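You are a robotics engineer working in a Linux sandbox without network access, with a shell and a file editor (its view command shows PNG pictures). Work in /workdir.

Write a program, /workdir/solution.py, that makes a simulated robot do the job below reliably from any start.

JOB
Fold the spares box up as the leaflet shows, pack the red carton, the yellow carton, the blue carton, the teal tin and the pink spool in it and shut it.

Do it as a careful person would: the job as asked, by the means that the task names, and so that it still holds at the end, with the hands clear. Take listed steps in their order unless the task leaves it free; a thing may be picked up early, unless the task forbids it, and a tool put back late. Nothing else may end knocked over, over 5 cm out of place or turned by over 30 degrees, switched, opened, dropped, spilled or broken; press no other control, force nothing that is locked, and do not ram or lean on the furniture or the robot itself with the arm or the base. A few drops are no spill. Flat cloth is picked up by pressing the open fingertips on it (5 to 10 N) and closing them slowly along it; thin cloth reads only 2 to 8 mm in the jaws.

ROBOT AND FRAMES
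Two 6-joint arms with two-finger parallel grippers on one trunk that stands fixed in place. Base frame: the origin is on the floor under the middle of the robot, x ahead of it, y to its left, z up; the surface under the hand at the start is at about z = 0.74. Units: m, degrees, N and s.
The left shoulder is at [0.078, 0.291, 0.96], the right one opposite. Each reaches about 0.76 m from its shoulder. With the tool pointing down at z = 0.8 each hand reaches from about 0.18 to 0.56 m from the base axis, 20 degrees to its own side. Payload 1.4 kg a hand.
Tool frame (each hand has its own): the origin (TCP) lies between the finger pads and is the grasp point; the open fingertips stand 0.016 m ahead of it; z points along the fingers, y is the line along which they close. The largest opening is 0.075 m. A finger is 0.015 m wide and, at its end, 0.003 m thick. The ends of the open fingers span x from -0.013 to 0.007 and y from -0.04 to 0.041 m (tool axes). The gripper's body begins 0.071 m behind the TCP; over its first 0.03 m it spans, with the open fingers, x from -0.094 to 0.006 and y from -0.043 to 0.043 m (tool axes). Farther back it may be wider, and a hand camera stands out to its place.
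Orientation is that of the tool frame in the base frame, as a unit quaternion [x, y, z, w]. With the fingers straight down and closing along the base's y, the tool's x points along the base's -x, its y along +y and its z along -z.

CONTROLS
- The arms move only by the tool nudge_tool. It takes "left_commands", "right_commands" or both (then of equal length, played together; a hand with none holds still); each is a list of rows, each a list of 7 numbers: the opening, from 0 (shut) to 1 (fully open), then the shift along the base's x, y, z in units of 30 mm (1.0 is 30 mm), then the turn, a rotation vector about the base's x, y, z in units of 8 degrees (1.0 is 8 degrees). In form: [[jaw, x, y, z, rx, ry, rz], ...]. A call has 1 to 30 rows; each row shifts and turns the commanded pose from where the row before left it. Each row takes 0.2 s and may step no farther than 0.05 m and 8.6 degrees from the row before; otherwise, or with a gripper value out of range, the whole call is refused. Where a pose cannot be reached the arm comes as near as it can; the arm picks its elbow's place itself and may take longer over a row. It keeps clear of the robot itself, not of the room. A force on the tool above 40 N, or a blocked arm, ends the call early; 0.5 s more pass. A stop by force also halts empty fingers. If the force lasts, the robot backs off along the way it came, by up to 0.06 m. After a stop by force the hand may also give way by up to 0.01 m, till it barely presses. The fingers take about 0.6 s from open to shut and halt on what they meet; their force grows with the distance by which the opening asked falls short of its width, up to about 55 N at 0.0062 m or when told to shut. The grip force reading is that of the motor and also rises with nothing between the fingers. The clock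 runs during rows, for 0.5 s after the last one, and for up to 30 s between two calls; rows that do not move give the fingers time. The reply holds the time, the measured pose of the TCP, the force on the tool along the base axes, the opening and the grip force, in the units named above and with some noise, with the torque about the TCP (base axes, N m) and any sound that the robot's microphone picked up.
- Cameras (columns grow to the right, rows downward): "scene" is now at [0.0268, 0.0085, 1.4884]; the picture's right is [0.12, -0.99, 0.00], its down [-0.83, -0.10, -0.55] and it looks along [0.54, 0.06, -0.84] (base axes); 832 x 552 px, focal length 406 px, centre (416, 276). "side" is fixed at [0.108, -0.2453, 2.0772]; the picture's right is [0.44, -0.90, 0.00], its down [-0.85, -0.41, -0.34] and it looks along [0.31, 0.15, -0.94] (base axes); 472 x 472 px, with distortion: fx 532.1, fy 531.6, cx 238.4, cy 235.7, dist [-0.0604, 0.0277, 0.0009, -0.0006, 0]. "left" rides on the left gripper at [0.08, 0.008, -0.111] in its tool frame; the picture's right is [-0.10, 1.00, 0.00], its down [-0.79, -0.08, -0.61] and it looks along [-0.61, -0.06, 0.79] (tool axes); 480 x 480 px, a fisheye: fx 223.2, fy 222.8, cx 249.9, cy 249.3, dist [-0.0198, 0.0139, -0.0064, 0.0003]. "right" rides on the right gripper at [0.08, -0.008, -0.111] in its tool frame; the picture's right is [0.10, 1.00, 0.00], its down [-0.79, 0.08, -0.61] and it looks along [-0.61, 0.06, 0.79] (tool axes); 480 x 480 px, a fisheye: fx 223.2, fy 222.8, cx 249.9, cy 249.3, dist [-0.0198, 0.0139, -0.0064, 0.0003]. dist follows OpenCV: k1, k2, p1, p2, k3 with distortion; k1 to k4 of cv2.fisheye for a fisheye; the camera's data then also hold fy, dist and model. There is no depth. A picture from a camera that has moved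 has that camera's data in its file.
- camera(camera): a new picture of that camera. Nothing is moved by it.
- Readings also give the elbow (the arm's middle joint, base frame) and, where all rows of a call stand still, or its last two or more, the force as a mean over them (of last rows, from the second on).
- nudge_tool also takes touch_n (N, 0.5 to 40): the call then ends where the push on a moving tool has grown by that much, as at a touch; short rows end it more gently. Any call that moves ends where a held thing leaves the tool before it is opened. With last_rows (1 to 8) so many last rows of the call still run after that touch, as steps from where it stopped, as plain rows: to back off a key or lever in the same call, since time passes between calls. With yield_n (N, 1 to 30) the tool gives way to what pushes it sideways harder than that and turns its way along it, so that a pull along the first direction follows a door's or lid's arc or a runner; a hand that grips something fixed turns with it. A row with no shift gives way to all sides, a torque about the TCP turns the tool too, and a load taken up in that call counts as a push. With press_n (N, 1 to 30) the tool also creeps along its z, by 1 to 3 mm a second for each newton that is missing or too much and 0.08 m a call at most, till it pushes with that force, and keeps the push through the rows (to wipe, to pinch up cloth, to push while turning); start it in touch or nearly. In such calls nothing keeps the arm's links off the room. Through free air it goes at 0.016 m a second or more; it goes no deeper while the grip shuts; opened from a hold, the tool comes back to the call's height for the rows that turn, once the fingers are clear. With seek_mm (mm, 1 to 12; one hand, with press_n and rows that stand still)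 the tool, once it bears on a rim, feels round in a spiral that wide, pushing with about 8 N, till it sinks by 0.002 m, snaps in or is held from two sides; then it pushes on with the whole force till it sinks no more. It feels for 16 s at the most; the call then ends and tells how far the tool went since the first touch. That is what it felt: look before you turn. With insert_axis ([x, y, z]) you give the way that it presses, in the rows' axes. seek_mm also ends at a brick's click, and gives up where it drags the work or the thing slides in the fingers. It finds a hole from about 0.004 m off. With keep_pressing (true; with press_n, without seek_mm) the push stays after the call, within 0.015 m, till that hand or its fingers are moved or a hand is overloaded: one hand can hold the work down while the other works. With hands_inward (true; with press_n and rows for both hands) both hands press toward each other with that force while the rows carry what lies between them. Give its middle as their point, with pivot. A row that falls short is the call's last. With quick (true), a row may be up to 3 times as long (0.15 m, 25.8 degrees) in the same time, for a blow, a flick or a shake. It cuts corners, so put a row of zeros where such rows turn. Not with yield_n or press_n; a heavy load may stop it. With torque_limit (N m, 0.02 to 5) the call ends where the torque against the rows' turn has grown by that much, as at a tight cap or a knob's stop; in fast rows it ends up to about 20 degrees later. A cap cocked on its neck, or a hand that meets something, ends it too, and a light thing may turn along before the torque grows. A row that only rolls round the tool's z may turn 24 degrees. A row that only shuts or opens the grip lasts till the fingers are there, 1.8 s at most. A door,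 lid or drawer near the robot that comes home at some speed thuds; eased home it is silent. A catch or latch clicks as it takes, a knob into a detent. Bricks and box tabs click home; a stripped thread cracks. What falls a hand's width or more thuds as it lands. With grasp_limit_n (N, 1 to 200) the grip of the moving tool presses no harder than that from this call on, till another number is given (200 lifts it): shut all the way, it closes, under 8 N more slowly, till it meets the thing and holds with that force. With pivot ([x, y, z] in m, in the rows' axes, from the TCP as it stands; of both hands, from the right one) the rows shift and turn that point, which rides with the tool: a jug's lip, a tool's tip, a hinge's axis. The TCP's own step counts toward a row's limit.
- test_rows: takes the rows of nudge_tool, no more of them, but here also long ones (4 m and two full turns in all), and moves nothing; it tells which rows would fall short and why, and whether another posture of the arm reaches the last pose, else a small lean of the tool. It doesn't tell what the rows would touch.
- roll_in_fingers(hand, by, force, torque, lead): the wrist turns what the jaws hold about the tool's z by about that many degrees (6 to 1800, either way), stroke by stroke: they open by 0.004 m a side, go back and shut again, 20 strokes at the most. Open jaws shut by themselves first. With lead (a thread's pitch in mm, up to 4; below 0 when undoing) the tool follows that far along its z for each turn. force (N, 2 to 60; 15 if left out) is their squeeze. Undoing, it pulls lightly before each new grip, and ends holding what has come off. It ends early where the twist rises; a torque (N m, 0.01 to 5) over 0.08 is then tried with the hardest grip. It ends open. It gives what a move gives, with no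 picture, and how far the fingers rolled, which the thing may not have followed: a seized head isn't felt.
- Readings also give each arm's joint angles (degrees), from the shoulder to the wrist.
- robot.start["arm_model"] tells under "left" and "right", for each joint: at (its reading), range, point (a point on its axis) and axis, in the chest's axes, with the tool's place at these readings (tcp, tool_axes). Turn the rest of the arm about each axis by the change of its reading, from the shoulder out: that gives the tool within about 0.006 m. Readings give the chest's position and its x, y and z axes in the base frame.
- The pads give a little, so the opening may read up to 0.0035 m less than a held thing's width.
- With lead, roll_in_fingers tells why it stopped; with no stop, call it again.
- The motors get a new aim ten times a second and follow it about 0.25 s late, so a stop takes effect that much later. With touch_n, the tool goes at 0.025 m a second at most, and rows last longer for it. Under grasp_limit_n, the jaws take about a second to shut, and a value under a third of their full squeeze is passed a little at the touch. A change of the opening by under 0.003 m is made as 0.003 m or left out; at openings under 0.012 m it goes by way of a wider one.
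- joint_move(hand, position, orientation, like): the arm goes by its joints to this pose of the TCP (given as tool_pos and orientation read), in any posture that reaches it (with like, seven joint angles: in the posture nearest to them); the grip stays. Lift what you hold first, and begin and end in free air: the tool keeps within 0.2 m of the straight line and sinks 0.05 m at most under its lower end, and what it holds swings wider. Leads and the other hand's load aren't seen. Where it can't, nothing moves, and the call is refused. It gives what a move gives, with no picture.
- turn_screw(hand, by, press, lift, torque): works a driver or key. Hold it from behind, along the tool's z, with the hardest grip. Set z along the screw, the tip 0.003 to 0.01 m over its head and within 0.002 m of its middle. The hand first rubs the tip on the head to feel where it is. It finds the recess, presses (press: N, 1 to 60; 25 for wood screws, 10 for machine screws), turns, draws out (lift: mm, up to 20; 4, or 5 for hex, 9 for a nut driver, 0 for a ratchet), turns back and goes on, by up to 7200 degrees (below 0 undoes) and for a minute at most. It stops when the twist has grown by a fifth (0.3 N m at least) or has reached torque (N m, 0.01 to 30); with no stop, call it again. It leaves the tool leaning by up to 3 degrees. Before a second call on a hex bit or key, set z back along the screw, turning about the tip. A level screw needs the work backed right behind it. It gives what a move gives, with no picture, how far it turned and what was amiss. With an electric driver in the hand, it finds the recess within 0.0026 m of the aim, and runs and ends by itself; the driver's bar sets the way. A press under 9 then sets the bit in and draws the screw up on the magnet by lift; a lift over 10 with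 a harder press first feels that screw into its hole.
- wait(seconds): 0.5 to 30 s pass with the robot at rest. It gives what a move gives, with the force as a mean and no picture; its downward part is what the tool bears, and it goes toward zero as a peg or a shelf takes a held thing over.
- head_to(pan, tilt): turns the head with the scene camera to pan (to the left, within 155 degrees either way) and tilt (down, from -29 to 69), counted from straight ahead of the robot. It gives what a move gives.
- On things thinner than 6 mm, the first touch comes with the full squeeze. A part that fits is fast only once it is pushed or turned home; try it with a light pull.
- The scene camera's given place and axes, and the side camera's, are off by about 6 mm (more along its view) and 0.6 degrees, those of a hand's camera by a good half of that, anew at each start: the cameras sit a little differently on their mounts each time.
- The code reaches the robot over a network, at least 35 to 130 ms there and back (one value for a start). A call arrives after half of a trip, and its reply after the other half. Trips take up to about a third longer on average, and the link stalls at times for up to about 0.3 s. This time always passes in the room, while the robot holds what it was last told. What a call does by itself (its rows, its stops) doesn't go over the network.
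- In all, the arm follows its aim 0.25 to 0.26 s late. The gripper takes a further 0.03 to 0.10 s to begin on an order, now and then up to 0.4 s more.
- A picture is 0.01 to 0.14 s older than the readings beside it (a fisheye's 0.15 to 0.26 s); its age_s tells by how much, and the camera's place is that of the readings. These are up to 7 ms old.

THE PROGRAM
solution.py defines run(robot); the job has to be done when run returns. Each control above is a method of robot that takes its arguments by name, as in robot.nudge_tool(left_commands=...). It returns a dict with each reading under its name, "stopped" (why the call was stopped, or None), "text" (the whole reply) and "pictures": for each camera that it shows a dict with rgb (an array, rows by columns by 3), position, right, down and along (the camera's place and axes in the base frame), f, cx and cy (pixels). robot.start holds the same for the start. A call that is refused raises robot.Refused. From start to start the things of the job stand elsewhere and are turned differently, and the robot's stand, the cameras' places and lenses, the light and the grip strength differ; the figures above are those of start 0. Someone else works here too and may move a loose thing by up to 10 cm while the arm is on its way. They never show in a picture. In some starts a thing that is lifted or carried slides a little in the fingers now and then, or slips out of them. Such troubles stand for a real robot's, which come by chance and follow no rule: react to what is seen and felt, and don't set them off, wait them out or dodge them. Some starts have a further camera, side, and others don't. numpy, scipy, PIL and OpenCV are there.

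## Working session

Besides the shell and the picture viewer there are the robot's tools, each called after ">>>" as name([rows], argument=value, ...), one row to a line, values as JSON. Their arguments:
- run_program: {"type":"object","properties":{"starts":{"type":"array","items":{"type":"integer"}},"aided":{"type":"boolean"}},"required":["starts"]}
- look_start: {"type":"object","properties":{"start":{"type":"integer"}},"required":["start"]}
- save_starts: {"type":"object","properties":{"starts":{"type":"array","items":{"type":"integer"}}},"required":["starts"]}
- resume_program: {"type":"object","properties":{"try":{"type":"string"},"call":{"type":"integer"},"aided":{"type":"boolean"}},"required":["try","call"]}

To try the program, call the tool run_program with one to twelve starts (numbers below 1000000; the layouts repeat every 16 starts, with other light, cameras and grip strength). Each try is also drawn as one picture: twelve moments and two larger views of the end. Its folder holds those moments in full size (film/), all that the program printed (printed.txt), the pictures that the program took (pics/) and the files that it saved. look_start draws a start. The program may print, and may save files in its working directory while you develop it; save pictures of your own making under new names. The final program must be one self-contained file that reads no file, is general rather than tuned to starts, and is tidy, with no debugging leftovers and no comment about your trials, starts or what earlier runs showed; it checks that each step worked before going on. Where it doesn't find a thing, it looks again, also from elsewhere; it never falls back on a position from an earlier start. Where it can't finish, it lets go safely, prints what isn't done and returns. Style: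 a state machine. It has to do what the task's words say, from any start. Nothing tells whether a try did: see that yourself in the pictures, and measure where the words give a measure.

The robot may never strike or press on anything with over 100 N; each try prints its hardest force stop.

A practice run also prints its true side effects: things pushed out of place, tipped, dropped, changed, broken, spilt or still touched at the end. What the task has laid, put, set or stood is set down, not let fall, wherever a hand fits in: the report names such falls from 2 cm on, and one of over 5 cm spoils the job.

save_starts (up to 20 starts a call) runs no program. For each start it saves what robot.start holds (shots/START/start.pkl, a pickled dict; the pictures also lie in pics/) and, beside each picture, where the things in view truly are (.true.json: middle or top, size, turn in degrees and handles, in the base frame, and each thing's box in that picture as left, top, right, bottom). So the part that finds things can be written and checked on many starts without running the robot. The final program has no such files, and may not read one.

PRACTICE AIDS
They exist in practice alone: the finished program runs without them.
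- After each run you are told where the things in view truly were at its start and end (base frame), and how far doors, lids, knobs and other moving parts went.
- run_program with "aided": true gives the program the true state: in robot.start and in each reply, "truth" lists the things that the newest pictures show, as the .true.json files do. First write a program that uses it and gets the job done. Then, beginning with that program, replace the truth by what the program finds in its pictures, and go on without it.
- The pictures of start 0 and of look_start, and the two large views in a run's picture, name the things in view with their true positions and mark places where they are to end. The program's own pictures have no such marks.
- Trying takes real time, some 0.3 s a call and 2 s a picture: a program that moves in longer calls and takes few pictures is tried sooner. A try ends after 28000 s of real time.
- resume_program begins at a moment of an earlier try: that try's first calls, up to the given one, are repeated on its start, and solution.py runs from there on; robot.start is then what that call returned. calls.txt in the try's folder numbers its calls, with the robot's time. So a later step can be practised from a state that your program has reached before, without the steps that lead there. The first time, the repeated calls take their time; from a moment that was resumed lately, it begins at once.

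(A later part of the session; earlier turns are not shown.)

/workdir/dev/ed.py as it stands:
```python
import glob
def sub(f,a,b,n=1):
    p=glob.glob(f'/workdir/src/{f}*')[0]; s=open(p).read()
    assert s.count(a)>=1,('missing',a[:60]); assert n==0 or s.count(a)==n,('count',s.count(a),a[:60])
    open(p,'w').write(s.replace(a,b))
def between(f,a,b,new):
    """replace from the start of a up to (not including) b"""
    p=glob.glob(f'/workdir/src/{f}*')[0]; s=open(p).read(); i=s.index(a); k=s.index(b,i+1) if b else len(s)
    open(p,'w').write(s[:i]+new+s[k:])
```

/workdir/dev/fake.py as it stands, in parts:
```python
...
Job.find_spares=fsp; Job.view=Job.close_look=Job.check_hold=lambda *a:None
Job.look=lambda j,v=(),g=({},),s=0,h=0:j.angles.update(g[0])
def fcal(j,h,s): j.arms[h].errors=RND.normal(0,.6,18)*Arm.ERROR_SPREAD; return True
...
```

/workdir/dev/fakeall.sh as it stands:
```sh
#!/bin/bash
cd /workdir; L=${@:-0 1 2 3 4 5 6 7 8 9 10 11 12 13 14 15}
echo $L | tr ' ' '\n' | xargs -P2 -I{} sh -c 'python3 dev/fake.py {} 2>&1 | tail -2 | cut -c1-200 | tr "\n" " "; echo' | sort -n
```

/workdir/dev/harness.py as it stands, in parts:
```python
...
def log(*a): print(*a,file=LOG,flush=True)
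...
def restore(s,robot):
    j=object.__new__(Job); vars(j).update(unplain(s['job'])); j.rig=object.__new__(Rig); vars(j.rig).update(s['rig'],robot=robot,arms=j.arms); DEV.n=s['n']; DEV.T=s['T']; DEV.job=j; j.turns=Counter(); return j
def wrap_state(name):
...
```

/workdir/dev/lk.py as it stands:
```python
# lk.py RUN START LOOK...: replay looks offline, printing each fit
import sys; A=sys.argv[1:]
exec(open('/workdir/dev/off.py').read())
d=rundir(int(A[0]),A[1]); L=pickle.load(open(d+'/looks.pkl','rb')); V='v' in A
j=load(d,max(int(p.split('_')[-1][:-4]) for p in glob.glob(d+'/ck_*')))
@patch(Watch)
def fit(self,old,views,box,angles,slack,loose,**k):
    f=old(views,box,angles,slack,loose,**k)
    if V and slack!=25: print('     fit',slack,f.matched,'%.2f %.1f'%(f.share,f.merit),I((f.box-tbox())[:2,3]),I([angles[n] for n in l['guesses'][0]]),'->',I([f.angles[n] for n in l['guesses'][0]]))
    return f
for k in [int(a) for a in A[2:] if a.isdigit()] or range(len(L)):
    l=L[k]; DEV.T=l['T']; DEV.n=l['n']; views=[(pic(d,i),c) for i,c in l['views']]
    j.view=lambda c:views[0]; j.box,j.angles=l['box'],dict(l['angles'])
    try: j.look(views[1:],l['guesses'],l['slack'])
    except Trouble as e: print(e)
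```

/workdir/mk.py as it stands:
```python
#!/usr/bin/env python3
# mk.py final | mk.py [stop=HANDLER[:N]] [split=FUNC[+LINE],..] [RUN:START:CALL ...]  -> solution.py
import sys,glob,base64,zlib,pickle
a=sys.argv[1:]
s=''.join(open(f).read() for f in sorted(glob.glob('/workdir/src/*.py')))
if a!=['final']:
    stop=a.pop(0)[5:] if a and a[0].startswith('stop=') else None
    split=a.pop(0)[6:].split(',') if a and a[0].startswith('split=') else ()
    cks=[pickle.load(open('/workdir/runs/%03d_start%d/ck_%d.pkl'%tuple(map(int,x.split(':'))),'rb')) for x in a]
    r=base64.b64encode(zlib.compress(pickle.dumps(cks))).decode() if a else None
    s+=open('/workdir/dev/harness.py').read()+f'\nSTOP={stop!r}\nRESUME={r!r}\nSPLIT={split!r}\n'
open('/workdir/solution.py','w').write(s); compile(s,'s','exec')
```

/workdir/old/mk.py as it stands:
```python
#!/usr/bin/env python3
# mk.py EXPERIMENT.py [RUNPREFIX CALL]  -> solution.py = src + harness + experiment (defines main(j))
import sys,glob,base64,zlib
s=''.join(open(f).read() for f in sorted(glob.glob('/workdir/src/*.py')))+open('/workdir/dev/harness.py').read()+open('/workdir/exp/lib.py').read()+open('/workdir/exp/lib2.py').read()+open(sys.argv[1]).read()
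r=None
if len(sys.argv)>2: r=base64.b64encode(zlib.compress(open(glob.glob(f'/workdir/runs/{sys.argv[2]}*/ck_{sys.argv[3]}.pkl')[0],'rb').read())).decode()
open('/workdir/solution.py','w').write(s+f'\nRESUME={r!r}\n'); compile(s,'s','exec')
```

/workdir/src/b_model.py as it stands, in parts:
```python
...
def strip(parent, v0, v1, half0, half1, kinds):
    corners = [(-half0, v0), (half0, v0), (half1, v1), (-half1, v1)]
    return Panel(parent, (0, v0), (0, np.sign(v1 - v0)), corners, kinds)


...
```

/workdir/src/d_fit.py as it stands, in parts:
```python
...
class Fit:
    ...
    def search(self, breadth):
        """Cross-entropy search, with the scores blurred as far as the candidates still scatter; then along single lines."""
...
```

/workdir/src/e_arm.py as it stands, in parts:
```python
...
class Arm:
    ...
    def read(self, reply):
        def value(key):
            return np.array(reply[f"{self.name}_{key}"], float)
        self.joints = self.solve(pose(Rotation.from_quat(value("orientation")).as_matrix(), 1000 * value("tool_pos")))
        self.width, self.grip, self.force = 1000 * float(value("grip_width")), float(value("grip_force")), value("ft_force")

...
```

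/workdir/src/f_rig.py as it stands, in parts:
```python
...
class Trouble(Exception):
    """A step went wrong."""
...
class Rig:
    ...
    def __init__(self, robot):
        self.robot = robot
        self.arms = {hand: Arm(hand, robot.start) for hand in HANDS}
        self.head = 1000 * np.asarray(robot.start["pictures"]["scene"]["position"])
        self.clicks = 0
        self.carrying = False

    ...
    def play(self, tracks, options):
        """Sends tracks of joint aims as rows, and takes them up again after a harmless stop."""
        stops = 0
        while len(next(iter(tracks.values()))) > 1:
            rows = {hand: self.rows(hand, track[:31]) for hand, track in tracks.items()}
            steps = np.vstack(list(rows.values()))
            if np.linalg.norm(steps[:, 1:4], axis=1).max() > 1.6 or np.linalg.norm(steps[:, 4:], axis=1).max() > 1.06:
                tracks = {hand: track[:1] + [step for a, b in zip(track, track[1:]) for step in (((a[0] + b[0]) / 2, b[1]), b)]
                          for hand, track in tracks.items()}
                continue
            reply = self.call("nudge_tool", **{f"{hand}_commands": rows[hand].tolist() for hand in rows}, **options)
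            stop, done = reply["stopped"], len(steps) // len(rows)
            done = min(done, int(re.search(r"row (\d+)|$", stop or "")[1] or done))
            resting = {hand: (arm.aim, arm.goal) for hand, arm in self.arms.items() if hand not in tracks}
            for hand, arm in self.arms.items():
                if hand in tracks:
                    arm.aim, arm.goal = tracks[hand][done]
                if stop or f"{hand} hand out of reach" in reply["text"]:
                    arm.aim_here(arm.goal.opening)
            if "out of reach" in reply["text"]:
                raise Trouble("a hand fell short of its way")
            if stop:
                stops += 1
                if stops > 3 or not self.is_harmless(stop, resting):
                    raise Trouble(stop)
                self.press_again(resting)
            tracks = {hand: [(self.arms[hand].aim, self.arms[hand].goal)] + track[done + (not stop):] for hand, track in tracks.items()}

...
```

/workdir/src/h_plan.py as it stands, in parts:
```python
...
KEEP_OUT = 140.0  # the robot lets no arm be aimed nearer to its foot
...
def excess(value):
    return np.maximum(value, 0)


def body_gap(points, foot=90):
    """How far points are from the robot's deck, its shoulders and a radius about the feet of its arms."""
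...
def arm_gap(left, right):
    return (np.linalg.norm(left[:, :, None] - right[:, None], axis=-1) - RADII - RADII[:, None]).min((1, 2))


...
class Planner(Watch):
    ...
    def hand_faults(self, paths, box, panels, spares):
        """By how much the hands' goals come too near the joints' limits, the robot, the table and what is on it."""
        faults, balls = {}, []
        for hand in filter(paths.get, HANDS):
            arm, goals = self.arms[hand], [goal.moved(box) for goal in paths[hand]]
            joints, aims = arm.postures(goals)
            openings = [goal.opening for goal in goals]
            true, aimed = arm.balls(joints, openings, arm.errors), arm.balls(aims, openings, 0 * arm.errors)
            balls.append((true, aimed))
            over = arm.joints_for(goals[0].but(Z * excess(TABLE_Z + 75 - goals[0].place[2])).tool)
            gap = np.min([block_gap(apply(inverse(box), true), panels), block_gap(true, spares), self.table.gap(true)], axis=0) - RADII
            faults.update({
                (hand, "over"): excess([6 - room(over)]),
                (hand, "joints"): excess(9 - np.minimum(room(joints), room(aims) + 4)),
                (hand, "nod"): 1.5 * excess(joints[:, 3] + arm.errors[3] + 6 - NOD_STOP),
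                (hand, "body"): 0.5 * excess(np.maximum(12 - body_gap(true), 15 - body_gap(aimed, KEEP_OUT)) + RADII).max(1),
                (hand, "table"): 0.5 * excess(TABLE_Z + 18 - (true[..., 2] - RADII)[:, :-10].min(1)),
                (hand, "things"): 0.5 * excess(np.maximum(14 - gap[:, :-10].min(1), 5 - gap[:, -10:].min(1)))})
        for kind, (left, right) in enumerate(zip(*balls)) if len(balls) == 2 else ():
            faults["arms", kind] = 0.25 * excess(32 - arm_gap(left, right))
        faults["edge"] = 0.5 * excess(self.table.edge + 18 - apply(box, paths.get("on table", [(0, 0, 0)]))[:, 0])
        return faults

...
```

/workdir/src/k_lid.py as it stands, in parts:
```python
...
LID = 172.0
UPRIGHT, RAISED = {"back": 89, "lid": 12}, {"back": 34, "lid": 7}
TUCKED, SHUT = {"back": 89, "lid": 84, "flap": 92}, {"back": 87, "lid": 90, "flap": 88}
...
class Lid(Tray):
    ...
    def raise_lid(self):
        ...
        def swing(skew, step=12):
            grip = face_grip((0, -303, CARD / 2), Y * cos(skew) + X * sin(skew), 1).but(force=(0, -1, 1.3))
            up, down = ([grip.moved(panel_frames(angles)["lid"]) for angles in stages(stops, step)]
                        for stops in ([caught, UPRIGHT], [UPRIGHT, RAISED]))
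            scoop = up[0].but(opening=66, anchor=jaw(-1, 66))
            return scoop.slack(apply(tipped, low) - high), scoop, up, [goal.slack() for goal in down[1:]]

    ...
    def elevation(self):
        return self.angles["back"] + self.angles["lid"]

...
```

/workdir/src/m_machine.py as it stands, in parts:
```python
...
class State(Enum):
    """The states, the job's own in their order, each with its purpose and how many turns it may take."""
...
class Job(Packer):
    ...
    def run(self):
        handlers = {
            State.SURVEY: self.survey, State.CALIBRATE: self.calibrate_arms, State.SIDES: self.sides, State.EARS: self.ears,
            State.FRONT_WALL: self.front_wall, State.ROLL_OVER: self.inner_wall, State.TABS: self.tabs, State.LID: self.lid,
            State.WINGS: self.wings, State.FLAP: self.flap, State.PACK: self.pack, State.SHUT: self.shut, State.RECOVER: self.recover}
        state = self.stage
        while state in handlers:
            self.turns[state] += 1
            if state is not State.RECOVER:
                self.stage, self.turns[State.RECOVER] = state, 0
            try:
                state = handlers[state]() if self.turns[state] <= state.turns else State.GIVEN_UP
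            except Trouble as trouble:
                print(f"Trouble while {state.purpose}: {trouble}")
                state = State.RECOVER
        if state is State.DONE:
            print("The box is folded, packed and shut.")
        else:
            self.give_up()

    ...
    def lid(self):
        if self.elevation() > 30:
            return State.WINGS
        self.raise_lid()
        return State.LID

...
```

```bash
cd /workdir && cat > /tmp/e7.py <<'EOF'
exec(open('/workdir/dev/ed.py').read())
sub('f_','''        self.clicks = 0
''','''        self.clicks = self.shortfalls = 0
''')
sub('f_','''                raise Trouble("a hand fell short''','''                self.shortfalls += 1
                raise Trouble("a hand fell short''')
sub('h_','''        faults, balls = {}, []
''','''        faults, balls, caution = {}, [], 7 * min(self.rig.shortfalls, 4)
''')
sub('h_','15 - body_gap(aimed, KEEP_OUT))','15 + caution - body_gap(aimed, KEEP_OUT))')
sub('h_','excess(32 - arm_gap(left, right))','excess(32 + caution - arm_gap(left, right))')
sub('m_','''            if state is not State.RECOVER:
''','''            if state not in (State.RECOVER, self.stage):
                self.rig.shortfalls = 0
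            if state is not State.RECOVER:
''')
s=open('/workdir/dev/harness.py').read()
s=s.replace("vars(j.rig).update(s['rig'],robot=robot,","vars(j.rig).update(s['rig'],shortfalls=0,robot=robot,")
open('/workdir/dev/harness.py','w').write(s)
EOF
python3 /tmp/e7.py; cat > sm <<'EOF'
#!/usr/bin/env python3
# sm RUN: one line per start with each attempt's outcome (estimate(truth) only where they differ)
import sys,glob,re
for d in sorted(glob.glob('/workdir/runs/%03d_*'%int(sys.argv[1]))):
    if sys.argv[2:] and d.split('start')[1] not in sys.argv[2:]: continue
    out=[]
    for l in open(d+'/log.txt'):
        w=l.split()
        if l.startswith('#') and w[2:3]==['look']:
            a=re.findall(r'(\w+) (-?\d+)\((\S+)\)',l); out.append(','.join(n+e+(f'({t})' if t!='nan' and abs(int(e)-int(t))>4 else '') for n,e,t in a[:1 if a[0][0][0]=='S' else 3]))
        elif 'TROUBLE' in l or 'CRASH' in l: out.append('<<'+l[10:].strip()[:50]+'..'+l.strip()[-32:]+'>>')
        elif l.startswith('!') and 'left the tool' not in l: out.append('!'+w[1]+('click' if 'click' in l else l[l.index('['):][:70] if 'heard' in l or 'force' in l else ''))
        elif l.startswith('=') and (m:=re.search(r'([\d.]+)/(\d+)',l)):
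            out.append('~'*('moved' in l)+(w[2][0].upper() if 'pack' in w[1] else '')+(f'{{{w[1]} f{m[2]}}}' if int(m[2])>3 else ''))
        elif 'END' in l: out.append(' '.join(w[1:7]))
    print(d.split('start')[1]+':',re.sub(' +',' ',' '.join(out)))
EOF
chmod +x sm; ./sm 77 | cut -c1-560; dev/fakeall.sh 2 7
```

```text
0:  Sn10 Sn93 Sf-0 ~ Sf89 BEf84,Sf86 ~ BEn89,Sn88 ~ FEf82,Sf85 ~ FEn81,Sn87 IW11 FW36,IW15 ~ !348['stopped in row 13 (right hand): the force on the tool passed its lim !355click FW89,WT74(79),IW105(100) FW89,WT73(89),IW103(90) BW5,L22 BW4,L22 BW4,L22 BW5,L22 BW5,L23 END 457 t=1107 cpu 117 LID
13:  Sn7 Sn94 Sf7 Sf88 BEf89,Sf87 ~ BEn89,Sn89 ~ !227 <<a hand fell short of its way play<move<go<go<rise<..<go<go<rise<park<review<fold_ear>> FEf83,Sf89 ~ FEn82,Sn88 IW7(13) FW35,IW21(14) FW88,WT75,IW103 !349click FW90,WT77,IW103(98) ~ BW32,L8 ~ Wf86,BW30,L8 ~ Wn56,BW31,L7 ~ Wn88,BW32,L7 Fl74,BW22,L10 R Y ~B T P BW91,L62 BW54,L48,Fl82(59) BW54(66),L48(59) <<the box doesn't look as it should look<look<swing_..uld look<look<swing_lid<shut_lid>> BW66(53),L37(51),Fl73(59) BW106(67),L19(59) <<the wings don't go into the box swing_lid<shut_lid.. into the box 
2:  Sn8 Sn91 Sf0 ~ Sf90 ~ BEf90(84),Sf89 ~ BEn92(86),Sn88 ~ !249 FEf81,Sf88 FEn21,Sn88 FEn87,Sn89 IW11 ~ FW30(36),IW29(14) ~ FW88,WT76,IW104 !395click FW90,WT75(89),IW99(90) BW1,L19 BW1,L20 BW1,L21 BW0,L22 BW0,L22 END 485 t=1182 cpu 136 LID
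3:  Sf8 Sf90 Sn10 Sn90 BEf88,Sf89 BEn21,Sn89 BEn91(86),Sn87 FEf20,Sf87 FEf80,Sf89 FEf87,Sf88 FEn33,Sn87 ~ FEn82,Sn90 IW9(0) ~ FW37,IW13 !402click FW89,WT76,IW104 FW90,WT89,IW93 ~ BW34,L7 ~ Wf85,BW30,L7 ~ !502 <<a hand fell short of its way play<move<go<go<bend<..y play<move<go<go<bend<fold_wing>> Wn-2,BW33,L7 !523 <<a hand fell short of its way play<move<go<go<bend<..y play<move<go<go<bend<fold_wing>> Wn-1,BW33,L7 !544 <<a hand fell short of its way play<move<go<go<bend<..y play<move<go<go<bend<fold_wing>> Wn-2,BW33,L6 !565 <<a hand fell short of its way
5:  Sn9 Sn82(90) !109 <<stopped in row 14 (left hand): the arm was blocked..go<go<hold_down<heave<sweep_side>> Sn91 Sf6(0) Sf1 Sf11 Sf13(6) Sf6 Sf7 Sf6 ~ Sf91 ~ BEf83,Sf89 ~ BEn94(85),Sn88 ~ FEf79,Sf87 FEf89(82),Sf88 ~ FEn81,Sn87 FEn85,Sn87 IW7(12) FW37,IW17 ~ !556click FW88,WT75,IW104 FW91,WT83(88),IW95 BW33,L6 ~ Wf78(85),BW31,L6 Wf96(91),BW32,L5 ~ !670 <<a hand fell short of its way play<move<go<go<bend<..y play<move<go<go<bend<fold_wing>> Wn1,BW34,L5 !691 <<a hand fell short of its way play<move<go<go<bend<..y play<move<go<go<bend<fold_wing>> Wn1,BW32
7:  Sf7 Sf91 Sn1 ~ Sn90 BEf10,Sf88 BEf89,Sf87 BEn91(86),Sn87 ~ FEf26,Sf87 FEf93(85),Sf89 ~ FEn81,Sn89 FEn83(88),Sn86 IW9 FW37,IW17 ~ !405click FW89,WT74(79),IW106(100) FW89,WT79(90),IW106(89) BW2,L23 BW2,L24 BW3,L24 BW2,L25 BW2,L25 END 508 t=1234 cpu 137 LID
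    ~~~~~~~~~^^^^^^^^^^^^^^^^^^^^^^^^^^^^^^^^^^^^^^^^^^^^^^^^^^^^^^^^^^^^^^^^^^^^^^^^^^^^^^^ TypeError: <lambda>() got an unexpected keyword argument 'held' 
    ~~~~~~~~~^^^^^^^^^^^^^^^^^^^^^^^^^^^^^^^^^^^^^^^^^^^^^^^^^^^^^^^^^^^^^^^^^^^^^^^^^^^^^^^ TypeError: <lambda>() got an unexpected keyword argument 'held' 
```

```bash
cd /workdir && sed -i 's/s=0,h=0:j.angles/s=0,held=0:j.angles/' dev/fake.py; dev/fakeall.sh 2 7; grep -h "^= raise\|^= shut" /tmp/off/fake2.txt /tmp/off/fake7.txt; ./mk.py 77:2:399 77:13:608
```

```text
The box is folded, packed and shut. 2 [495 -96] SHUT calls 463 t=1338 cpu 106 
The box is folded, packed and shut. 7 [334 -203] SHUT calls 473 t=1330 cpu 163 
= raise_lid back 0.4/0 [1 42 28 21] at [430 -156 -12]  moved
= shut_lid back 0.0/0 [5 32 20 15 35] at [436 -103 -14]  
= raise_lid back 0.8/0 [1 46 29 25] at [405 -155 -6]  
= shut_lid back 0.0/0 [5 32 20 15 35] at [407 -50 -10]  
```

>>> resume_program(try="077_start2", call=399, aided=true)

```text
start 2: the program ran to its end; ended at 1679 s after 317 calls; force stops 0; side effects: none; picture: runs/079_start2/film.png
truly, at the start (base frame, m): spares box middle [0.495, -0.096, 0.741], turned -175.0 degrees; red carton middle [0.392, 0.19, 0.751], turned -72.0 degrees; spares box inside top [0.495, -0.098, 0.743], turned -175.0 degrees; yellow carton middle [0.468, 0.182, 0.751], turned -104.0 degrees; blue carton middle [0.556, 0.165, 0.751], turned -125.0 degrees; teal tin middle [0.44, 0.273, 0.751], turned -89.0 degrees; pink spool middle [0.574, 0.274, 0.748], turned -110.0 degrees; spares box right front ear middle [0.359, 0.01, 0.741], turned to -0.0 degrees (shut 90.0, open 0.0); spares box right side middle [0.369, -0.107, 0.741], turned to 0.0 degrees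 (shut 90.0, open 0.0); spares box right back ear middle [0.379, -0.222, 0.741], turned to 0.0 degrees (shut 90.0, open 0.0); spares box front wall middle [0.485, 0.02, 0.741], turned to -0.0 degrees (shut 90.0, open 0.0); spares box wall top middle [0.482, 0.048, 0.741], turned to -0.0 degrees (shut 90.0, open 0.0); spares box inner wall middle [0.48, 0.075, 0.741], turned to 0.0 degrees (shut 90.0, open 0.0); spares box back wall middle [0.505, -0.212, 0.741], turned to -0.0 degrees (shut 90.0, open 0.0); spares box right lid wing middle [0.399, -0.336, 0.741], turned to 0.0 degrees (shut 90.0, open 0.0); spares box left front ear middle [0.61, 0.032, 0.741], turned to -0.0 degrees (shut 90.0, open 0.0)
truly, at the end (base frame, m): spares box middle [0.413, -0.088, 0.741], turned 175.0 degrees; red carton middle [0.417, -0.054, 0.754], turned -95.0 degrees; spares box inside top [0.412, -0.089, 0.743], turned 175.0 degrees; yellow carton middle [0.357, -0.051, 0.754], turned 85.0 degrees; blue carton middle [0.476, -0.06, 0.754], turned 84.0 degrees; teal tin middle [0.367, -0.128, 0.754], turned -169.0 degrees; pink spool middle [0.447, -0.134, 0.751], turned -165.0 degrees
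truly, parts that move: spares box right front ear turns from 90 (shut) to 0 (open) degrees: -0 at the start, -0 to 89.6 on the way, 89.6 at the end; spares box right side turns from 90 (shut) to 0 (open) degrees: 0 at the start, 0 to 91.6 on the way, 90.2 at the end; spares box right back ear turns from 90 (shut) to 0 (open) degrees: 0 at the start, 0 to 90 on the way, 89.6 at the end; spares box front wall turns from 90 (shut) to 0 (open) degrees: -0 at the start, -0 to 89.5 on the way, 89.4 at the end; spares box wall top turns from 90 (shut) to 0 (open) degrees: -0 at the start, -0 to 88.8 on the way, 87.7 at the end; spares box inner wall turns from 90 (shut) to 0 (open) degrees: 0 at the start, 0 to 91.8 on the way, 91.5 at the end; spares box back wall turns from 90 (shut) to 0 (open) degrees: -0 at the start, -0 to 90.5 on the way, 89.8 at the end; spares box right lid wing turns from 90 (shut) to 0 (open) degrees: 0 at the start, -0.2 to 158.2 on the way, 88.1 at the end
The box is folded, packed and shut.
```

```bash
cd /workdir && ./sm 79; grep -E "raise_lid" runs/079_start2/log.txt | grep -v plan | cut -c1-170; awk '/^@.* shut /{c++} c>=1' runs/079_start2/log.txt | grep -v "plan\|settle\|rise" | cut -c1-170
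```

```text
2:  BW30,L-0 BW36,L-0 ~ Wf95(85),BW34,L-1 ~ Wn59,BW35,L-0 ~ Wn88,BW37,L-5 Fl78,BW30,L-1 ~R Y B T P BW91,L63,Fl75 BW86,L86,Fl90 BW90,L92,Fl88 END 716 t=1678 cpu 98 SHUT
= raise_lid back 0.6/0 [1 45 29 22] at [418 -118 2]  
    406 raise_lid+22 L[-102 51 31] off[-2 2 -3] F[1 -1 1] w2.3 g34 L=-1 box=[417 -115 2] tilt11
    407 raise_lid+23 R[0 -305 59] off[2 -4 -2] F[1 -3 -1] w65.5 g0 box=[417 -114 2] tilt11
    408 raise_lid+24 L[-102 45 22]off[-1 6 -3]F[-2 4 10] R[0 -257 130]off[1 0 0]F[0 0 -1] Fl=2 L=14 BW=26 box=[419 -114 3]
    409 raise_lid+25 R[0 -257 130] off[1 0 3] F[-1 1 0] w14.2 g0 Fl=1 L=12 BW=28 box=[419 -113 3]
    412 raise_lid+27 R[0 -61 210] off[0 5 6] F[-1 -1 2] w2.4 g34 BEn=90 BW=88
    413 raise_lid+28 R[0 -255 136] off[2 -1 2] F[2 -2 0] w2.4 g34 Fl=2 BEn=86 L=2 BW=37
= raise_lid back 0.7/0 [1 46 29 22] at [418 -113 3]  
    428 raise_lid+22 L[-102 47 24] off[-1 1 -1] F[0 0 1] w2.3 g34 L=-1 box=[417 -113 2] tilt3
    429 raise_lid+23 R[0 -272 122] off[-1 -1 -2] F[1 -1 -2] w65.5 g0 
    430 raise_lid+24 L[-102 46 22]off[-1 3 -1]F[-2 3 10] R[0 -252 140]off[1 1 4]F[2 -3 -1] BW=41 box=[418 -111 3]
    431 raise_lid+25 R[0 -252 140] off[0 3 4] F[-1 2 -1] w14.5 g0 L=1
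    434 raise_lid+27 R[0 -61 210] off[2 6 4] F[-1 -2 1] w2.4 g35 BEn=90 L=10 BW=90
    435 raise_lid+28 R[0 -255 136] off[2 1 2] F[-2 5 -1] w2.4 g34 Fl=2 BEn=86 L=1 BW=38 box=[419 -111 3]
@ 675 shut t=1603
= shut_lid back 0.0/0 [5 32 20 15 35] at [411 -96 -5]  
    678 look 34 203 0.92 d[1 1 0] err[0 0 1]  0s
    679 take_wall+3 L[0 88 30] off[-1 -1 0] F[-1 -1 1] w40.0 g0 
    680 close_on_card+1 L[0 88 30] off[-2 0 -2] F[-1 0 0] w8.9 g39 IW=92 FW=90 box=[412 -99 -6]
    682 swing_lid+15 R[0 -285 71] off[0 1 0] F[1 -1 -1] w0.0 g43 
    683 swing_lid+16 R[0 -82 175] off[0 4 2] F[0 -2 0] w0.0 g42 L=7 BW=90
    684 leave_wall+1 L[0 88 30] off[-2 1 -2] F[-1 1 0] w35.9 g0 WT=88 FW=89
    686 swing_lid+21 L[0 144 99] off[0 -1 -1] F[2 0 1] w32.9 g0 
    687 swing_lid+23 R[0 -40 142] off[0 2 1] F[1 -1 2] w40.1 g0 L=30 box=[412 -98 -6]
    688 swing_lid+23 R[0 -38 117] off[-1 5 2] F[0 0 2] w69.8 g0 BEn=90 L=36 BEf=90 box=[412 -88 -5]
    689 swing_lid+23 R[0 -41 92] off[-1 4 2] F[0 0 3] w72.9 g1 L=48 box=[413 -88 -5]
    690 swing_lid+23 R[0 -44 72] off[-1 3 0] F[0 0 3] w72.9 g1 L=64
    691 shut_lid+12 R[0 -44 76] off[-2 2 -4] F[1 -1 1] w55.7 g0 L=63
# 693 look 35 113 0.86 d[-1 10 0] err[-1 2 -1] BW 91(90) L 63(63) Fl 75(75) 1s
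    694 tuck_flap+4 L[0 124 132] off[1 -1 -1] F[0 0 -1] w32.9 g0 Wf=87
    697 tuck_flap+6 L[1 80 103] off[0 0 1] F[0 1 1] w32.9 g0 Fl=82 L=66
    698 tuck_flap+9 L[1 69 98]off[-1 4 -6]F[3 2 1] R[0 -44 77]off[-4 -1 -6]F[0 -1 2] Fl=101 L=70 BW=89
    699 tuck_flap+9 L[1 59 98]off[-1 6 -6]F[-1 4 2] R[0 -44 77]off[-4 -1 -7]F[0 -2 2] Fl=122 L=72 BW=88 BEf=89
    700 tuck_flap+9 L[1 63 83]off[-1 2 -5]F[0 2 1] R[0 -44 69]off[-4 -2 -3]F[0 -3 3] BEn=89 L=77 BW=86
    701 tuck_flap+9 L[1 65 76]off[-1 0 -5]F[-1 3 1] R[0 -44 67]off[-4 -2 -2]F[0 -2 3] L=80
    702 tuck_flap+9 L[1 69 69]off[-1 -3 -3]F[2 3 0] R[0 -44 64]off[-4 -2 -1]F[-1 -3 4] Fl=123 L=81
    703 tuck_flap+9 L[1 74 60]off[-1 -5 0]F[2 1 2] R[0 -44 61]off[-4 -1 -1]F[1 -3 4] Fl=126 L=83 BW=87
    704 tuck_flap+11 R[0 -44 57] off[-4 -1 2] F[-1 -3 5] w56.0 g1 Fl=122 L=85
    705 tuck_flap+12 L[0 144 99] off[1 0 -2] F[2 -1 0] w33.2 g0 Fl=92 L=84
# 707 look 36 133 0.89 d[0 2 0] err[-1 4 0] BW 86(87) L 86(84) Fl 90(92) 1s
    708 shut_lid+23 L[0 68 94] off[1 0 -1] F[-1 1 0] w33.2 g0 BEn=90 L=85 BW=88
    709 shut_lid+24 L[0 68 49]off[-6 5 -1]F[0 1 6] R[0 -43 51]off[-4 -2 -2]F[0 -3 8] Fl=88 L=92 BW=90 BEf=90
    710 shut_lid+25 R[0 -43 121] off[0 1 -2] F[1 0 -1] w61.8 g0 
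    711 shut_lid+26 L[0 144 99] off[0 -1 0] F[0 -1 -1] w74.8 g0 
# 715 look 37 153 0.93 d[0 -2 0] err[-1 2 0] BW 90(90) L 92(92) Fl 88(88) 1s
@ 715 shut t=1678
    spare 87  red carton None 
    spare 87  yellow carton None 
    spare 87  blue carton [-402 -354] 0.27 h22 err[-462 -388 48]
    spare 87  teal tin None 
    spare 87  pink spool None 
# END 716 t=1678 cpu 98 SHUT Wn=88 Fl=88 BEn=90 L=92 WT=88 IW=92 FW=89 FEf=90 Sf=89 FEn=90 Sn=90 BW=90 BEf=90 Wf=88 box=[413 -88 -5]
```

View /workdir/runs/079_start2/film.png

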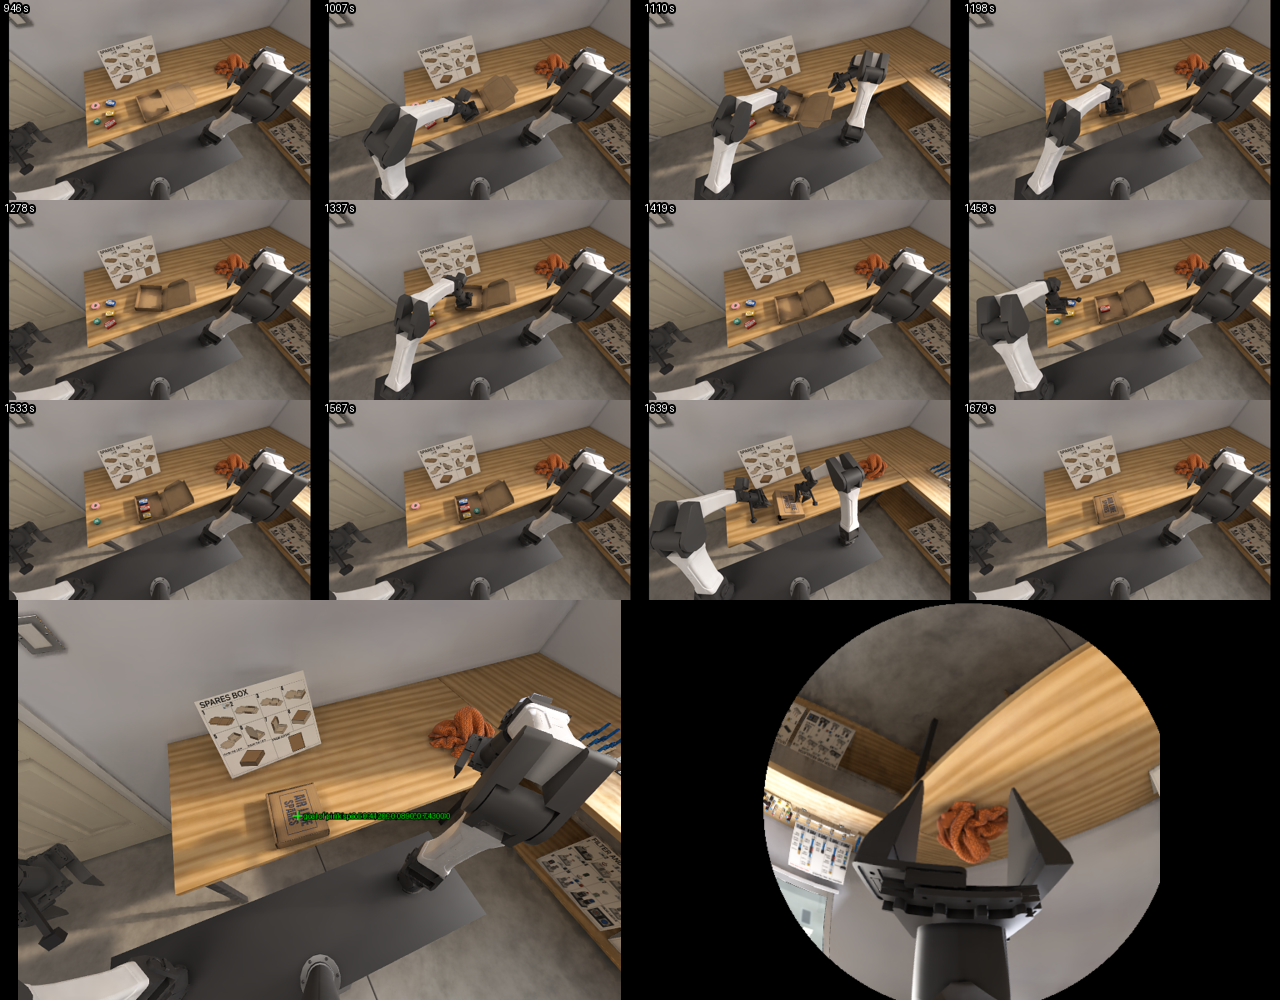

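```bash
cd /workdir && cat > /tmp/e8.py <<'EOF'
exec(open('/workdir/dev/ed.py').read())
sub('k_','UPRIGHT, RAISED = {"back": 89, "lid": 12}, {"back": 34, "lid": 7}','UPRIGHT, RAISED = {"back": 89, "lid": 28}, {"back": 33, "lid": 8}')
sub('k_','([caught, UPRIGHT], [UPRIGHT, RAISED])','([caught, {"back": 70, "lid": 16}, UPRIGHT], [UPRIGHT, RAISED])')
sub('m_','if self.elevation() > 30:','if self.angles["back"] > 22 and self.elevation() > 28:')
EOF
python3 /tmp/e8.py; sed -n 1,150p src/j_tray.py
```

```text
# ---------------------------------------------------------------- folding the tray

WALL, FRONT_STRIP = 49.0, 102.5
SIDE_STANDS = {"near side": (10, 50, 35), "far side": (-20, -50, 5)}  # where along a side the right hand lifts; where the left holds
EARS = {"far back ear": (0, 120), "near back ear": (0, 120), "far front ear": (-50, 170), "near front ear": (50, 170)}
SPRUNG, ROLLED, LOCKED = ({"front": front, "top": top, "inner": inner} for front, top, inner in ((52, 54, 62), (90, 78, 102), (90, 87, 93)))


def set_after(peak):
    """The angle to which a crease springs back from a peak."""
    return 0.62 * (min(peak, 161) - 15.5)


def pincher(panel, inset, sign, lean, along, tilt, width, press=22, pull=0, squeeze=0):
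    """One fingertip presses the card inside a panel's crease; the other is a width away, toward the panel's edge."""
    axes = turn(panel.axis * tilt) @ upright(wrap(bearing(-sign * panel.outward) - 90), lean * panel.axis)
    place = panel.hinge + along * panel.axis - (inset + 2.7) * panel.outward + Z * (1.5 + 6 * abs(sin(lean)))
    return Goal(place, axes, width - squeeze, jaw(sign, width + 5.4), -Z * press - panel.outward * pull)


class Lifter:
    """A sloping finger under a panel's edge; called with an angle, it gives the goal that holds the panel there."""

    def __init__(self, name, rest, sign, along, slope, lean):
        panel = PANELS[name]
        self.out, self.rest, self.sign, self.slope = panel.outward, rest, sign, slope
        self.crease = panel.hinge + np.abs(panel.axis) * along
        self.axes = turn(-panel.axis * slope) @ upright(wrap(bearing(sign * self.out) - 90), lean * panel.axis)

    def ray(self, angle):
        return self.out * cos(angle) + Z * sin(angle)

    def underside(self, angle, radius):
        return self.crease + radius * self.ray(angle) - CARD / 2 * self.ray(angle + 90)

    @property
    def start(self):
        return self(self.rest).slack(9 * self.out)


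class SideLifter(Lifter):
    LEVER = 0.72 * WALL

    def __call__(self, angle):
        place, edge = self.underside(angle, self.LEVER), self.underside(angle, WALL)
        if angle < 90 - self.slope:
            height = min(self.LEVER, WALL * sin(angle) - min(WALL * sin(self.rest) - 1, 10))
            place = edge - self.ray(90 - self.slope) * (edge[2] - height) / cos(self.slope)
        wedge = -self.out * np.interp(angle, (30, 55), (9, 6)) + Z * np.interp(angle - self.rest, (0, 10, 38), (0, 4, 1))
        push = self.ray(angle + 90) * np.interp(angle, (135, 145, 165), (6.5, 14, 25))
        strain = np.interp(angle - self.rest, (0, 35), (np.interp(self.rest, (20, 40), (1, 0.2)), 1))
        return Goal(place, self.axes, 45, jaw(self.sign, 45), strain * (wedge + (push - wedge) * np.interp(angle, (55, 90), (0, 1))))


class FrontLifter(Lifter):
    def __call__(self, angle):
        overlap = np.interp(angle, (50, 80), (min(10, FRONT_STRIP * sin(self.rest)), 14))
        place = self.underside(angle, FRONT_STRIP) - overlap * self.ray(max(angle, 90 - self.slope))
        wedge = -self.out * np.interp(angle, (15, 45, 80), (6, 3, 0))
        push = self.ray(angle + 90) * np.interp(angle - self.rest, (0, 15), (0, 2.4))
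        return Goal(place, self.axes, 30, jaw(self.sign, 30), wedge + push)


def ear_grip(name, side, ear, flip, pitch, opening=0):
    """A grip from above on the faces of an ear, at some angles of the ear and its side."""
    panel = PANELS[name]
    out = PANELS[panel.parent].outward
    grip = face_grip(panel.hinge, turn(Z * pitch) @ -out, flip, opening)
    lever, depth = (45, 17) if grip.axes[:, 0] @ panel.outward > 0 else (34, 24)
    return grip.but(out * (149.5 - depth) + panel.outward * lever).moved(panel_frames({panel.parent: side, name: ear})[name])


class Roller:
    """Open jaws astride the front wall: the inner finger rolls the inner wall over, the outer one backs the front wall."""

    def __init__(self, angles, sign, along, slope, lean):
        self.front, self.top, self.begun = angles["front"], angles["top"], angles["top"] + angles["inner"]
        self.sign, self.along, self.slope, self.axes = sign, along, slope, upright(90 - 90 * sign, -lean * X)

    def tipping(self, front, curl):
        """The inner finger pushes the inner wall, which is curled over by some angle."""
        top = min(90, self.top + 0.6 * (curl - self.begun))
        inner = panel_frames({"front": front, "top": top, "inner": curl - top})["inner"]
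        place = apply(inner, (self.along, 175.5, 0)) if front + curl >= 90 else apply(inner, (self.along, 194, 0)) - 18.5 * Z
        width = 44 if curl < 90 else 95 - place[1]
        force = inner[:3, 2] * np.interp(curl - self.begun, (0, 10, 25), (0, 4, 10))
        force[1] = -3 if curl > 90 else min(force[1], -3 * (curl > self.begun))
        return Goal(place, turn(-X * self.slope) @ self.axes, width, jaw(-self.sign, width + np.interp(curl, (80, 100), (5.4, 0))), force)

    def backing(self, front, tilt, push, press=0):
        """The outer finger pushes the front wall itself."""
        goal = Goal((self.along, 93, 41), turn(-X * tilt) @ self.axes, 38, jaw(self.sign, 38), (0, -push, -press))
        return goal.moved(about(PANELS["front"].hinge, X * (front - 90)))

    def inside(self, height, width, press, inward=7):
        """The inner finger is down in the tray, leaning inward."""
        return Goal((self.along, 93 - width + 42 * sin(inward), height), turn(X * inward) @ self.axes, width,
                    jaw(-self.sign, width), (0, -3, -press))

    def over(self):
        """The way by which the front wall comes upright and the inner wall level."""
        if self.begun > 60:
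            way = [self.backing(front, 17, push) for front, push in np.linspace((self.front, 0), (90, 6), 6)]
            return [way[0].back(40), way[0].but(Y * 8), *way, self.backing(90, 8, 5, 4), self.backing(90, 0, 4, 7)]
        return ([self.tipping(self.front, self.begun)]
                + [self.tipping(front, self.begun + 10) for front in np.linspace(self.front, 88, 7)[3:]]
                + [self.tipping(90, max(curl, self.begun + 10)) for curl in (40, 55, 70, 85, 100)])


class Tray(Hands):
    """The leaflet's folds up to the locked front wall."""

    def pinch(self, name, length, inset, tilt):
        """Bends a flat panel up a little by a grip between its edge and the card behind its crease.

        Returns how far the hand had tilted when it last had the edge.
        """
        panel, arm, rest = PANELS[name], self.arms["right"], max(0, self.angles[name])
        span = inset + length * cos(rest) + 1.5 * sin(rest)
        level = -atan(CARD, span) - 0.7 if rest < 12 else 0

        def make(*values):
            goals = [pincher(panel, inset, *values, level, OPEN), pincher(panel, inset, *values, tilt, 35)]
            return {"right": goals, "on table": [goals[0].place + span * panel.outward]}
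        values = self.arrange(make, [(0, 9), (0, 10)], SIGNS, [name])

        def at(*state, **more):
            return pincher(panel, inset, *values, *state, **more)
        start = at(level, span + 12).slack(-5 * panel.outward)
        ready = start.but(Z * (9 + length * sin(rest)))
        self.travel("right", start)
        self.go("right", ready, speed=70, rest=2)
        self.confirm("right")
        shift = self.settle("right", ready) * (1, 1, 0) - 1.5 * Z
        self.go("right", start.but(shift), at(level, span).slack(shift), at(level, span), speed=30)
        self.go("right", at(level, span, pull=2, squeeze=8), rest=6, grasp_limit_n=12)
        held = 0
        for angle in [*range(4, tilt - 3, 7), tilt]:
            self.go("right", at(angle, arm.width - 1, pull=3, squeeze=7), grasp_limit_n=13 + angle / 70)
            if arm.grip < 2.5:
                break
            held = angle
        self.go("right", at(0.6 * angle, OPEN, press=16), speed=50, rest=1, grasp_limit_n=FULL_GRIP)
        self.go("right", at(0.4 * angle, OPEN).slack(), at(0, OPEN).slack(Z * 70), speed=70, rest=1)
        return held

    def heave(self, hand, lifter, holder, peak):
        """Pushes a panel over to a peak angle and lets it spring back, while the other hand holds the card down."""
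        start = lifter.start
        self.hold_down(other(hand), holder)
```

```bash
cd /workdir && awk '/^@.* sides /{c++} /^@.* ears /{exit} c>=3' runs/077_start5/log.txt | grep -v "rise+\|hold_down+3\|settle\|^@\|feel_table\|^    [0-9]* look" | cut -c1-135 | head -52
```

```text
    plan  pinch far side 0.0/0 [-1 0 0] at [437 -279 -5]  0s
= pinch far side 0.0/0 [-1 0 0] at [437 -279 -5]  
    116 pinch+19 R[86 0 12] off[1 0 1] F[1 0 0] w68.6 g0 
    120 pinch+22 R[91 0 3] off[3 -2 -1] F[-3 -1 22] w57.0 g0 box=[448 -271 -4]
    121 pinch+23 R[91 0 3] off[4 -1 -2] F[-1 -1 23] w50.5 g0 
    122 pinch+26 R[91 0 3] off[-4 -3 -7] F[4 0 18] w43.7 g0 
    123 pinch+30 R[91 0 3] off[4 -4 -3] F[6 1 14] w74.8 g0 box=[445 -271 -4]
    124 pinch+31 R[91 0 73] off[1 0 1] F[0 0 -1] w74.8 g0 
# 127 look 10 193 0.74 d[-4 0 0] err[-11 -8 -1] Sf 6(0) 1s
    plan  sweep_side far side 4.6/0 [right 1 27 5 12 17 30 -88 44] at [434 -279 -5]  5s
    plan free sweep_side far side 2.7/0 [right 1 18 13 6 -31 5 -86 30] at [362 -231 24]  5s
= sweep_side far side 4.6/0 [right 1 27 5 12 17 30 -88 44] at [434 -279 -5]  
    133 hold_down+4 L[-33 62 3] off[-10 10 -12] F[-5 2 26] w59.7 g0 box=[448 -276 -4]
    135 heave+5 R[159 7 16] off[0 -1 -1] F[0 -1 0] w44.6 g0 
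    138 heave+7 R[159 7 7] off[1 -1 2] F[1 0 1] w44.6 g0 
    140 heave+14 R[150 7 9] off[-56 4 -1] F[1 0 4] w44.6 g0 
    141 heave+15 R[145 7 27] off[-62 9 1] F[7 1 -1] w44.6 g0 
    142 trace+4 R[143 7 31] off[-60 8 -2] F[6 0 -1] w44.6 g0 
    143 trace+4 R[156 2 41] off[-50 5 -2] F[-3 0 0] w44.6 g0 
    144 trace+4 R[148 3 45] off[-41 4 -3] F[4 0 -1] w44.6 g0 
    145 trace+4 R[139 3 45] off[-42 5 -2] F[1 0 -1] w44.6 g0 
    146 trace+4 R[129 2 44] off[-46 4 -4] F[1 0 0] w44.6 g0 
    147 trace+4 R[121 3 46] off[-52 3 -8] F[2 1 1] w44.6 g0 
    148 trace+4 R[113 4 47] off[-54 1 -14] F[-1 0 -1] w44.6 g0 
    149 trace+4 R[106 5 48] off[-54 -1 -17] F[1 0 0] w44.6 g0 
    150 trace+4 R[100 7 48] off[-51 -3 -20] F[-1 -1 1] w44.6 g0 
    151 heave+17 R[88 9 34] off[-87 -12 -33] F[4 1 17] w44.3 g0 box=[448 -277 -4]
    152 heave+18 R[114 7 42] off[0 -1 2] F[-3 1 1] w44.6 g0 
# 158 look 13 254 0.91 d[5 -4 -1] err[-12 -8 -1] Sf 1(0) FEf 1(0) BEf -1(0) 2s
    plan  pinch far side 0.0/0 [-1 0 0] at [436 -284 -5]  0s
= pinch far side 0.0/0 [-1 0 0] at [436 -284 -5]  
    160 pinch+19 R[86 0 13] off[0 -1 1] F[-1 -1 0] w68.0 g0 
    165 pinch+22 R[91 0 3] off[4 -2 -3] F[-5 -1 20] w56.7 g0 
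    166 pinch+23 R[91 0 3] off[2 -2 -3] F[2 0 21] w53.7 g12 
    167 pinch+26 R[91 0 3] off[-7 -4 -7] F[5 0 19] w53.2 g10 Sf=8 box=[447 -276 -4]
    168 pinch+26 R[91 0 3] off[-9 -4 -8] F[5 0 19] w52.9 g8 Sf=15
    169 pinch+26 R[91 0 3] off[-10 -3 -9] F[6 -1 18] w51.6 g9 Sf=23
    170 pinch+26 R[91 0 3] off[-14 -4 -10] F[5 -1 19] w43.5 g0 Sf=8 box=[445 -276 -4]
    171 pinch+30 R[91 0 3] off[-5 -4 -5] F[1 0 13] w74.5 g0 
    172 pinch+31 R[91 0 73] off[-1 -1 1] F[-3 0 -1] w75.1 g0 box=[443 -276 -4]
# 175 look 15 215 0.82 d[-9 0 0] err[-11 -8 -1] Sf 11(8) 1s
    plan  sweep_side far side 4.9/0 [right 1 29 5 10 3 36 -93 44] at [432 -284 -5]  5s
    plan free sweep_side far side 1.8/0 [right 1 2 13 6 -35 -1 -70 25] at [381 -219 0]  5s
= sweep_side far side 4.9/0 [right 1 29 5 10 3 36 -93 44] at [432 -284 -5]  
    181 hold_down+4 L[-47 70 3] off[-6 10 -5] F[-3 0 26] w59.7 g0 box=[444 -278 -4]
    183 heave+5 R[158 9 16] off[0 0 0] F[-1 0 1] w45.1 g0 
    186 heave+7 R[158 9 7] off[1 0 4] F[-3 0 3] w45.1 g0 Sf=3
    188 heave+14 R[149 9 9] off[-62 4 -1] F[0 -2 1] w45.1 g0 Sf=6
    189 heave+15 R[145 9 22] off[-63 10 2] F[2 0 0] w45.1 g0 
    190 trace+4 R[142 9 27] off[-60 8 0] F[0 0 0] w45.1 g0 
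    191 trace+4 R[156 4 35] off[-49 6 -5] F[6 0 -1] w45.1 g0 
    192 trace+4 R[148 4 44] off[-43 4 -4] F[1 -1 0] w45.1 g0 
```

```bash
cd /workdir && sed -n 150,245p src/j_tray.py; grep -h " look " runs/077_start5/log.txt | head -16 | grep -o "d\[.*\] err\[[^]]*\]" | tr '\n' ' '
```

```text
        self.hold_down(other(hand), holder)
        self.travel(hand, start)
        self.go(hand, start.but(Z * 15), speed=60, rest=2)
        self.confirm(hand)
        self.go(hand, start.but(Z * 15), start.but(Z * 6))
        level = Z * (self.feel_table(hand, start.but(-Z * start.place[2])) if start.place[2] < 5 else 0)

        def at(angle, effort=1.0):
            goal = lifter(angle)
            return goal.but(level * np.interp(angle, (60, 120), (1, 0.5)), force=effort * goal.force)
        angles = np.arange(peak, lifter.rest + 4, -12)[::-1]
        self.go(hand, start.but(level), at(lifter.rest, 0), at(lifter.rest), rest=1)
        self.go(hand, *map(at, np.linspace(lifter.rest, max(lifter.rest + 4, 28), 4)), speed=35)
        shift = self.trace(hand, map(at, angles[(angles > 32) & (angles < 138)]))
        self.go(hand, *(at(angle).but(shift) for angle in np.linspace(min(peak, 138), peak, 4)), speed=35, rest=2)
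        self.go(hand, *map(at, np.linspace(peak, set_after(peak) - 15, 6), (0.8, 0.6, 0.4, 0.2, 0, 0)), speed=60)

    def start_side(self, name):
        self.expect({name: 9})
        held = self.pinch(name, WALL, 8, 25)
        self.review("right")
        return held > 15 or self.angles[name] > 5

    def sweep_side(self, name):
        rest, (along, hold_u, hold_v), peak = max(self.angles[name], 5), SIDE_STANDS[name], 166

        def both(hand, sign, aside, slope, lean, u, v, yaw, holder_lean):
            mirror = 1 if hand == "right" else -1
            lifter = SideLifter(name, rest, sign, mirror * along + aside, slope, lean)
            return hand, lifter, presser(hold_u + u, mirror * hold_v + aside + v, mirror * yaw, holder_lean, 4 * lifter.out - 22 * Z)

        def make(*values):
            hand, lifter, holder = both(*values)
            return {hand: [lifter.start, lifter(rest), lifter(90), lifter(peak), lifter(80).slack(Z * 45)], other(hand): [holder],
                    "on table": [lifter.start.place]}
        hand, lifter, holder = both(*self.arrange(
            make, [(0, 25), (12, 6), (0, 15), (0, 25), (0, 25), (-50, 40), (15, 20)], product(HANDS, (1, -1)), [name]))
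        self.expect({name: 91, **dict.fromkeys(family([name]) - {name}, -41)},
                    *({name: angle, **dict.fromkeys(family([name]) - {name}, 0)} for angle in (30, 50, 70)))
        self.heave(hand, lifter, holder, peak)
        self.review(hand)

    def fold_ear(self, name):
        side, rest, (u, v) = PANELS[name].parent, self.angles[name], EARS[name]

        def grips(flip, pitch, angles, opening=0):
            return [ear_grip(name, np.interp(angle - rest, (0, 40), (self.angles[side], 89)), angle, flip, pitch, opening)
                    for angle in angles]

        def make(flip, whole, part, pitch, *hold):
            goals = grips(flip, pitch, np.linspace(rest, 163 if whole else part, 5), 20)
            return {"right": goals + [goal.but(Z * 36) for goal in goals[:3:2]], "left": [presser(*hold, -16 * Z)],
                    "toll": 0 if whole else 2.5}
        flip, whole, part, pitch, *hold = self.arrange(
            make, [(70, 10), (0, 12), (u, 25), (v, 12), (-45, 40), (15, 20)], product((1, -1), {True, rest > 12}), [side])
        peak = 163 if whole else part
        self.hold_down("left", presser(*hold, -16 * Z))
        start, end = grips(flip, pitch, (rest, set_after(peak - 5)), 36)
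        self.fly("right", start.back(38))
        self.confirm("right")
        self.expect({name: set_after(peak - 8), side: self.angles[side]})
        self.go("right", start.back(38), start, speed=70)
        self.close_on_card("right", start)
        self.go("right", *grips(flip, pitch, np.linspace(rest, peak, 12)), speed=90, rest=2)
        self.go("right", *grips(flip, pitch, np.linspace(peak, set_after(peak - 5), 6)), speed=90)
        self.leave_card("right")
        self.review("right")

    def front_slope(self):
        """The angle at which the end of the front wall's strip stands from its foot."""
        _, out, up = apply(panel_frames(self.angles)["inner"], (0, 194, 1.5)) - PANELS["front"].hinge
        return atan(up, out)

    def start_front(self):
        self.expect({"inner": 12})
        held = self.pinch("inner", 46.5, 5, 40)
        self.review("right")
        return held > 20 or self.angles["inner"] > 7

    def lift_front(self):
        rest, peak = max(self.front_slope(), 4), 98

        def both(sign, along, slope, lean, *hold):
            return FrontLifter("front", rest, sign, along, slope, lean), presser(*hold, 4 * Y - 20 * Z)

        def make(*values):
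            lifter, holder = both(*values)
            return {"left": [lifter.start, lifter(rest), lifter(50), lifter(peak)], "right": [holder]}
        values = self.arrange(make, [(0, 12), (18, 6), (0, 8), (0, 25), (-30, 25), (45, 40), (20, 20)], SIGNS, ["front"])
        self.expect({"front": set_after(peak - 15), "inner": self.angles["inner"]})
        self.heave("left", *both(*values), peak)
        self.go("left", self.here("left").but(Y * 15), speed=60)
        self.review("left")

    def roll_over(self):
        """Rolls the inner wall over the ears. The jaws close at its very foot, as higher up they would wedge it on the floor."""
d[0 0 0] err[-12 -8 -1] d[0 0 0] err[-12 -8 -1] d[0 0 0] err[-12 -8 0] d[0 0 0] err[-12 -8 -1] d[0 0 0] err[-12 -8 -1] d[-1 0 0] err[-13 -7 0] d[1 0 0] err[-12 -8 -1] d[1 0 0] err[-11 -8 -1] d[-3 3 1] err[-12 -8 -1] d[0 0 0] err[-11 -8 -1] d[-4 0 0] err[-11 -8 -1] d[-2 0 0] err[-13 -8 0] d[0 0 0] err[-16 -3 0] d[5 -4 -1] err[-12 -8 -1] d[5 0 0] err[-6 -8 -1] d[-9 0 0] err[-11 -8 -1] 
```

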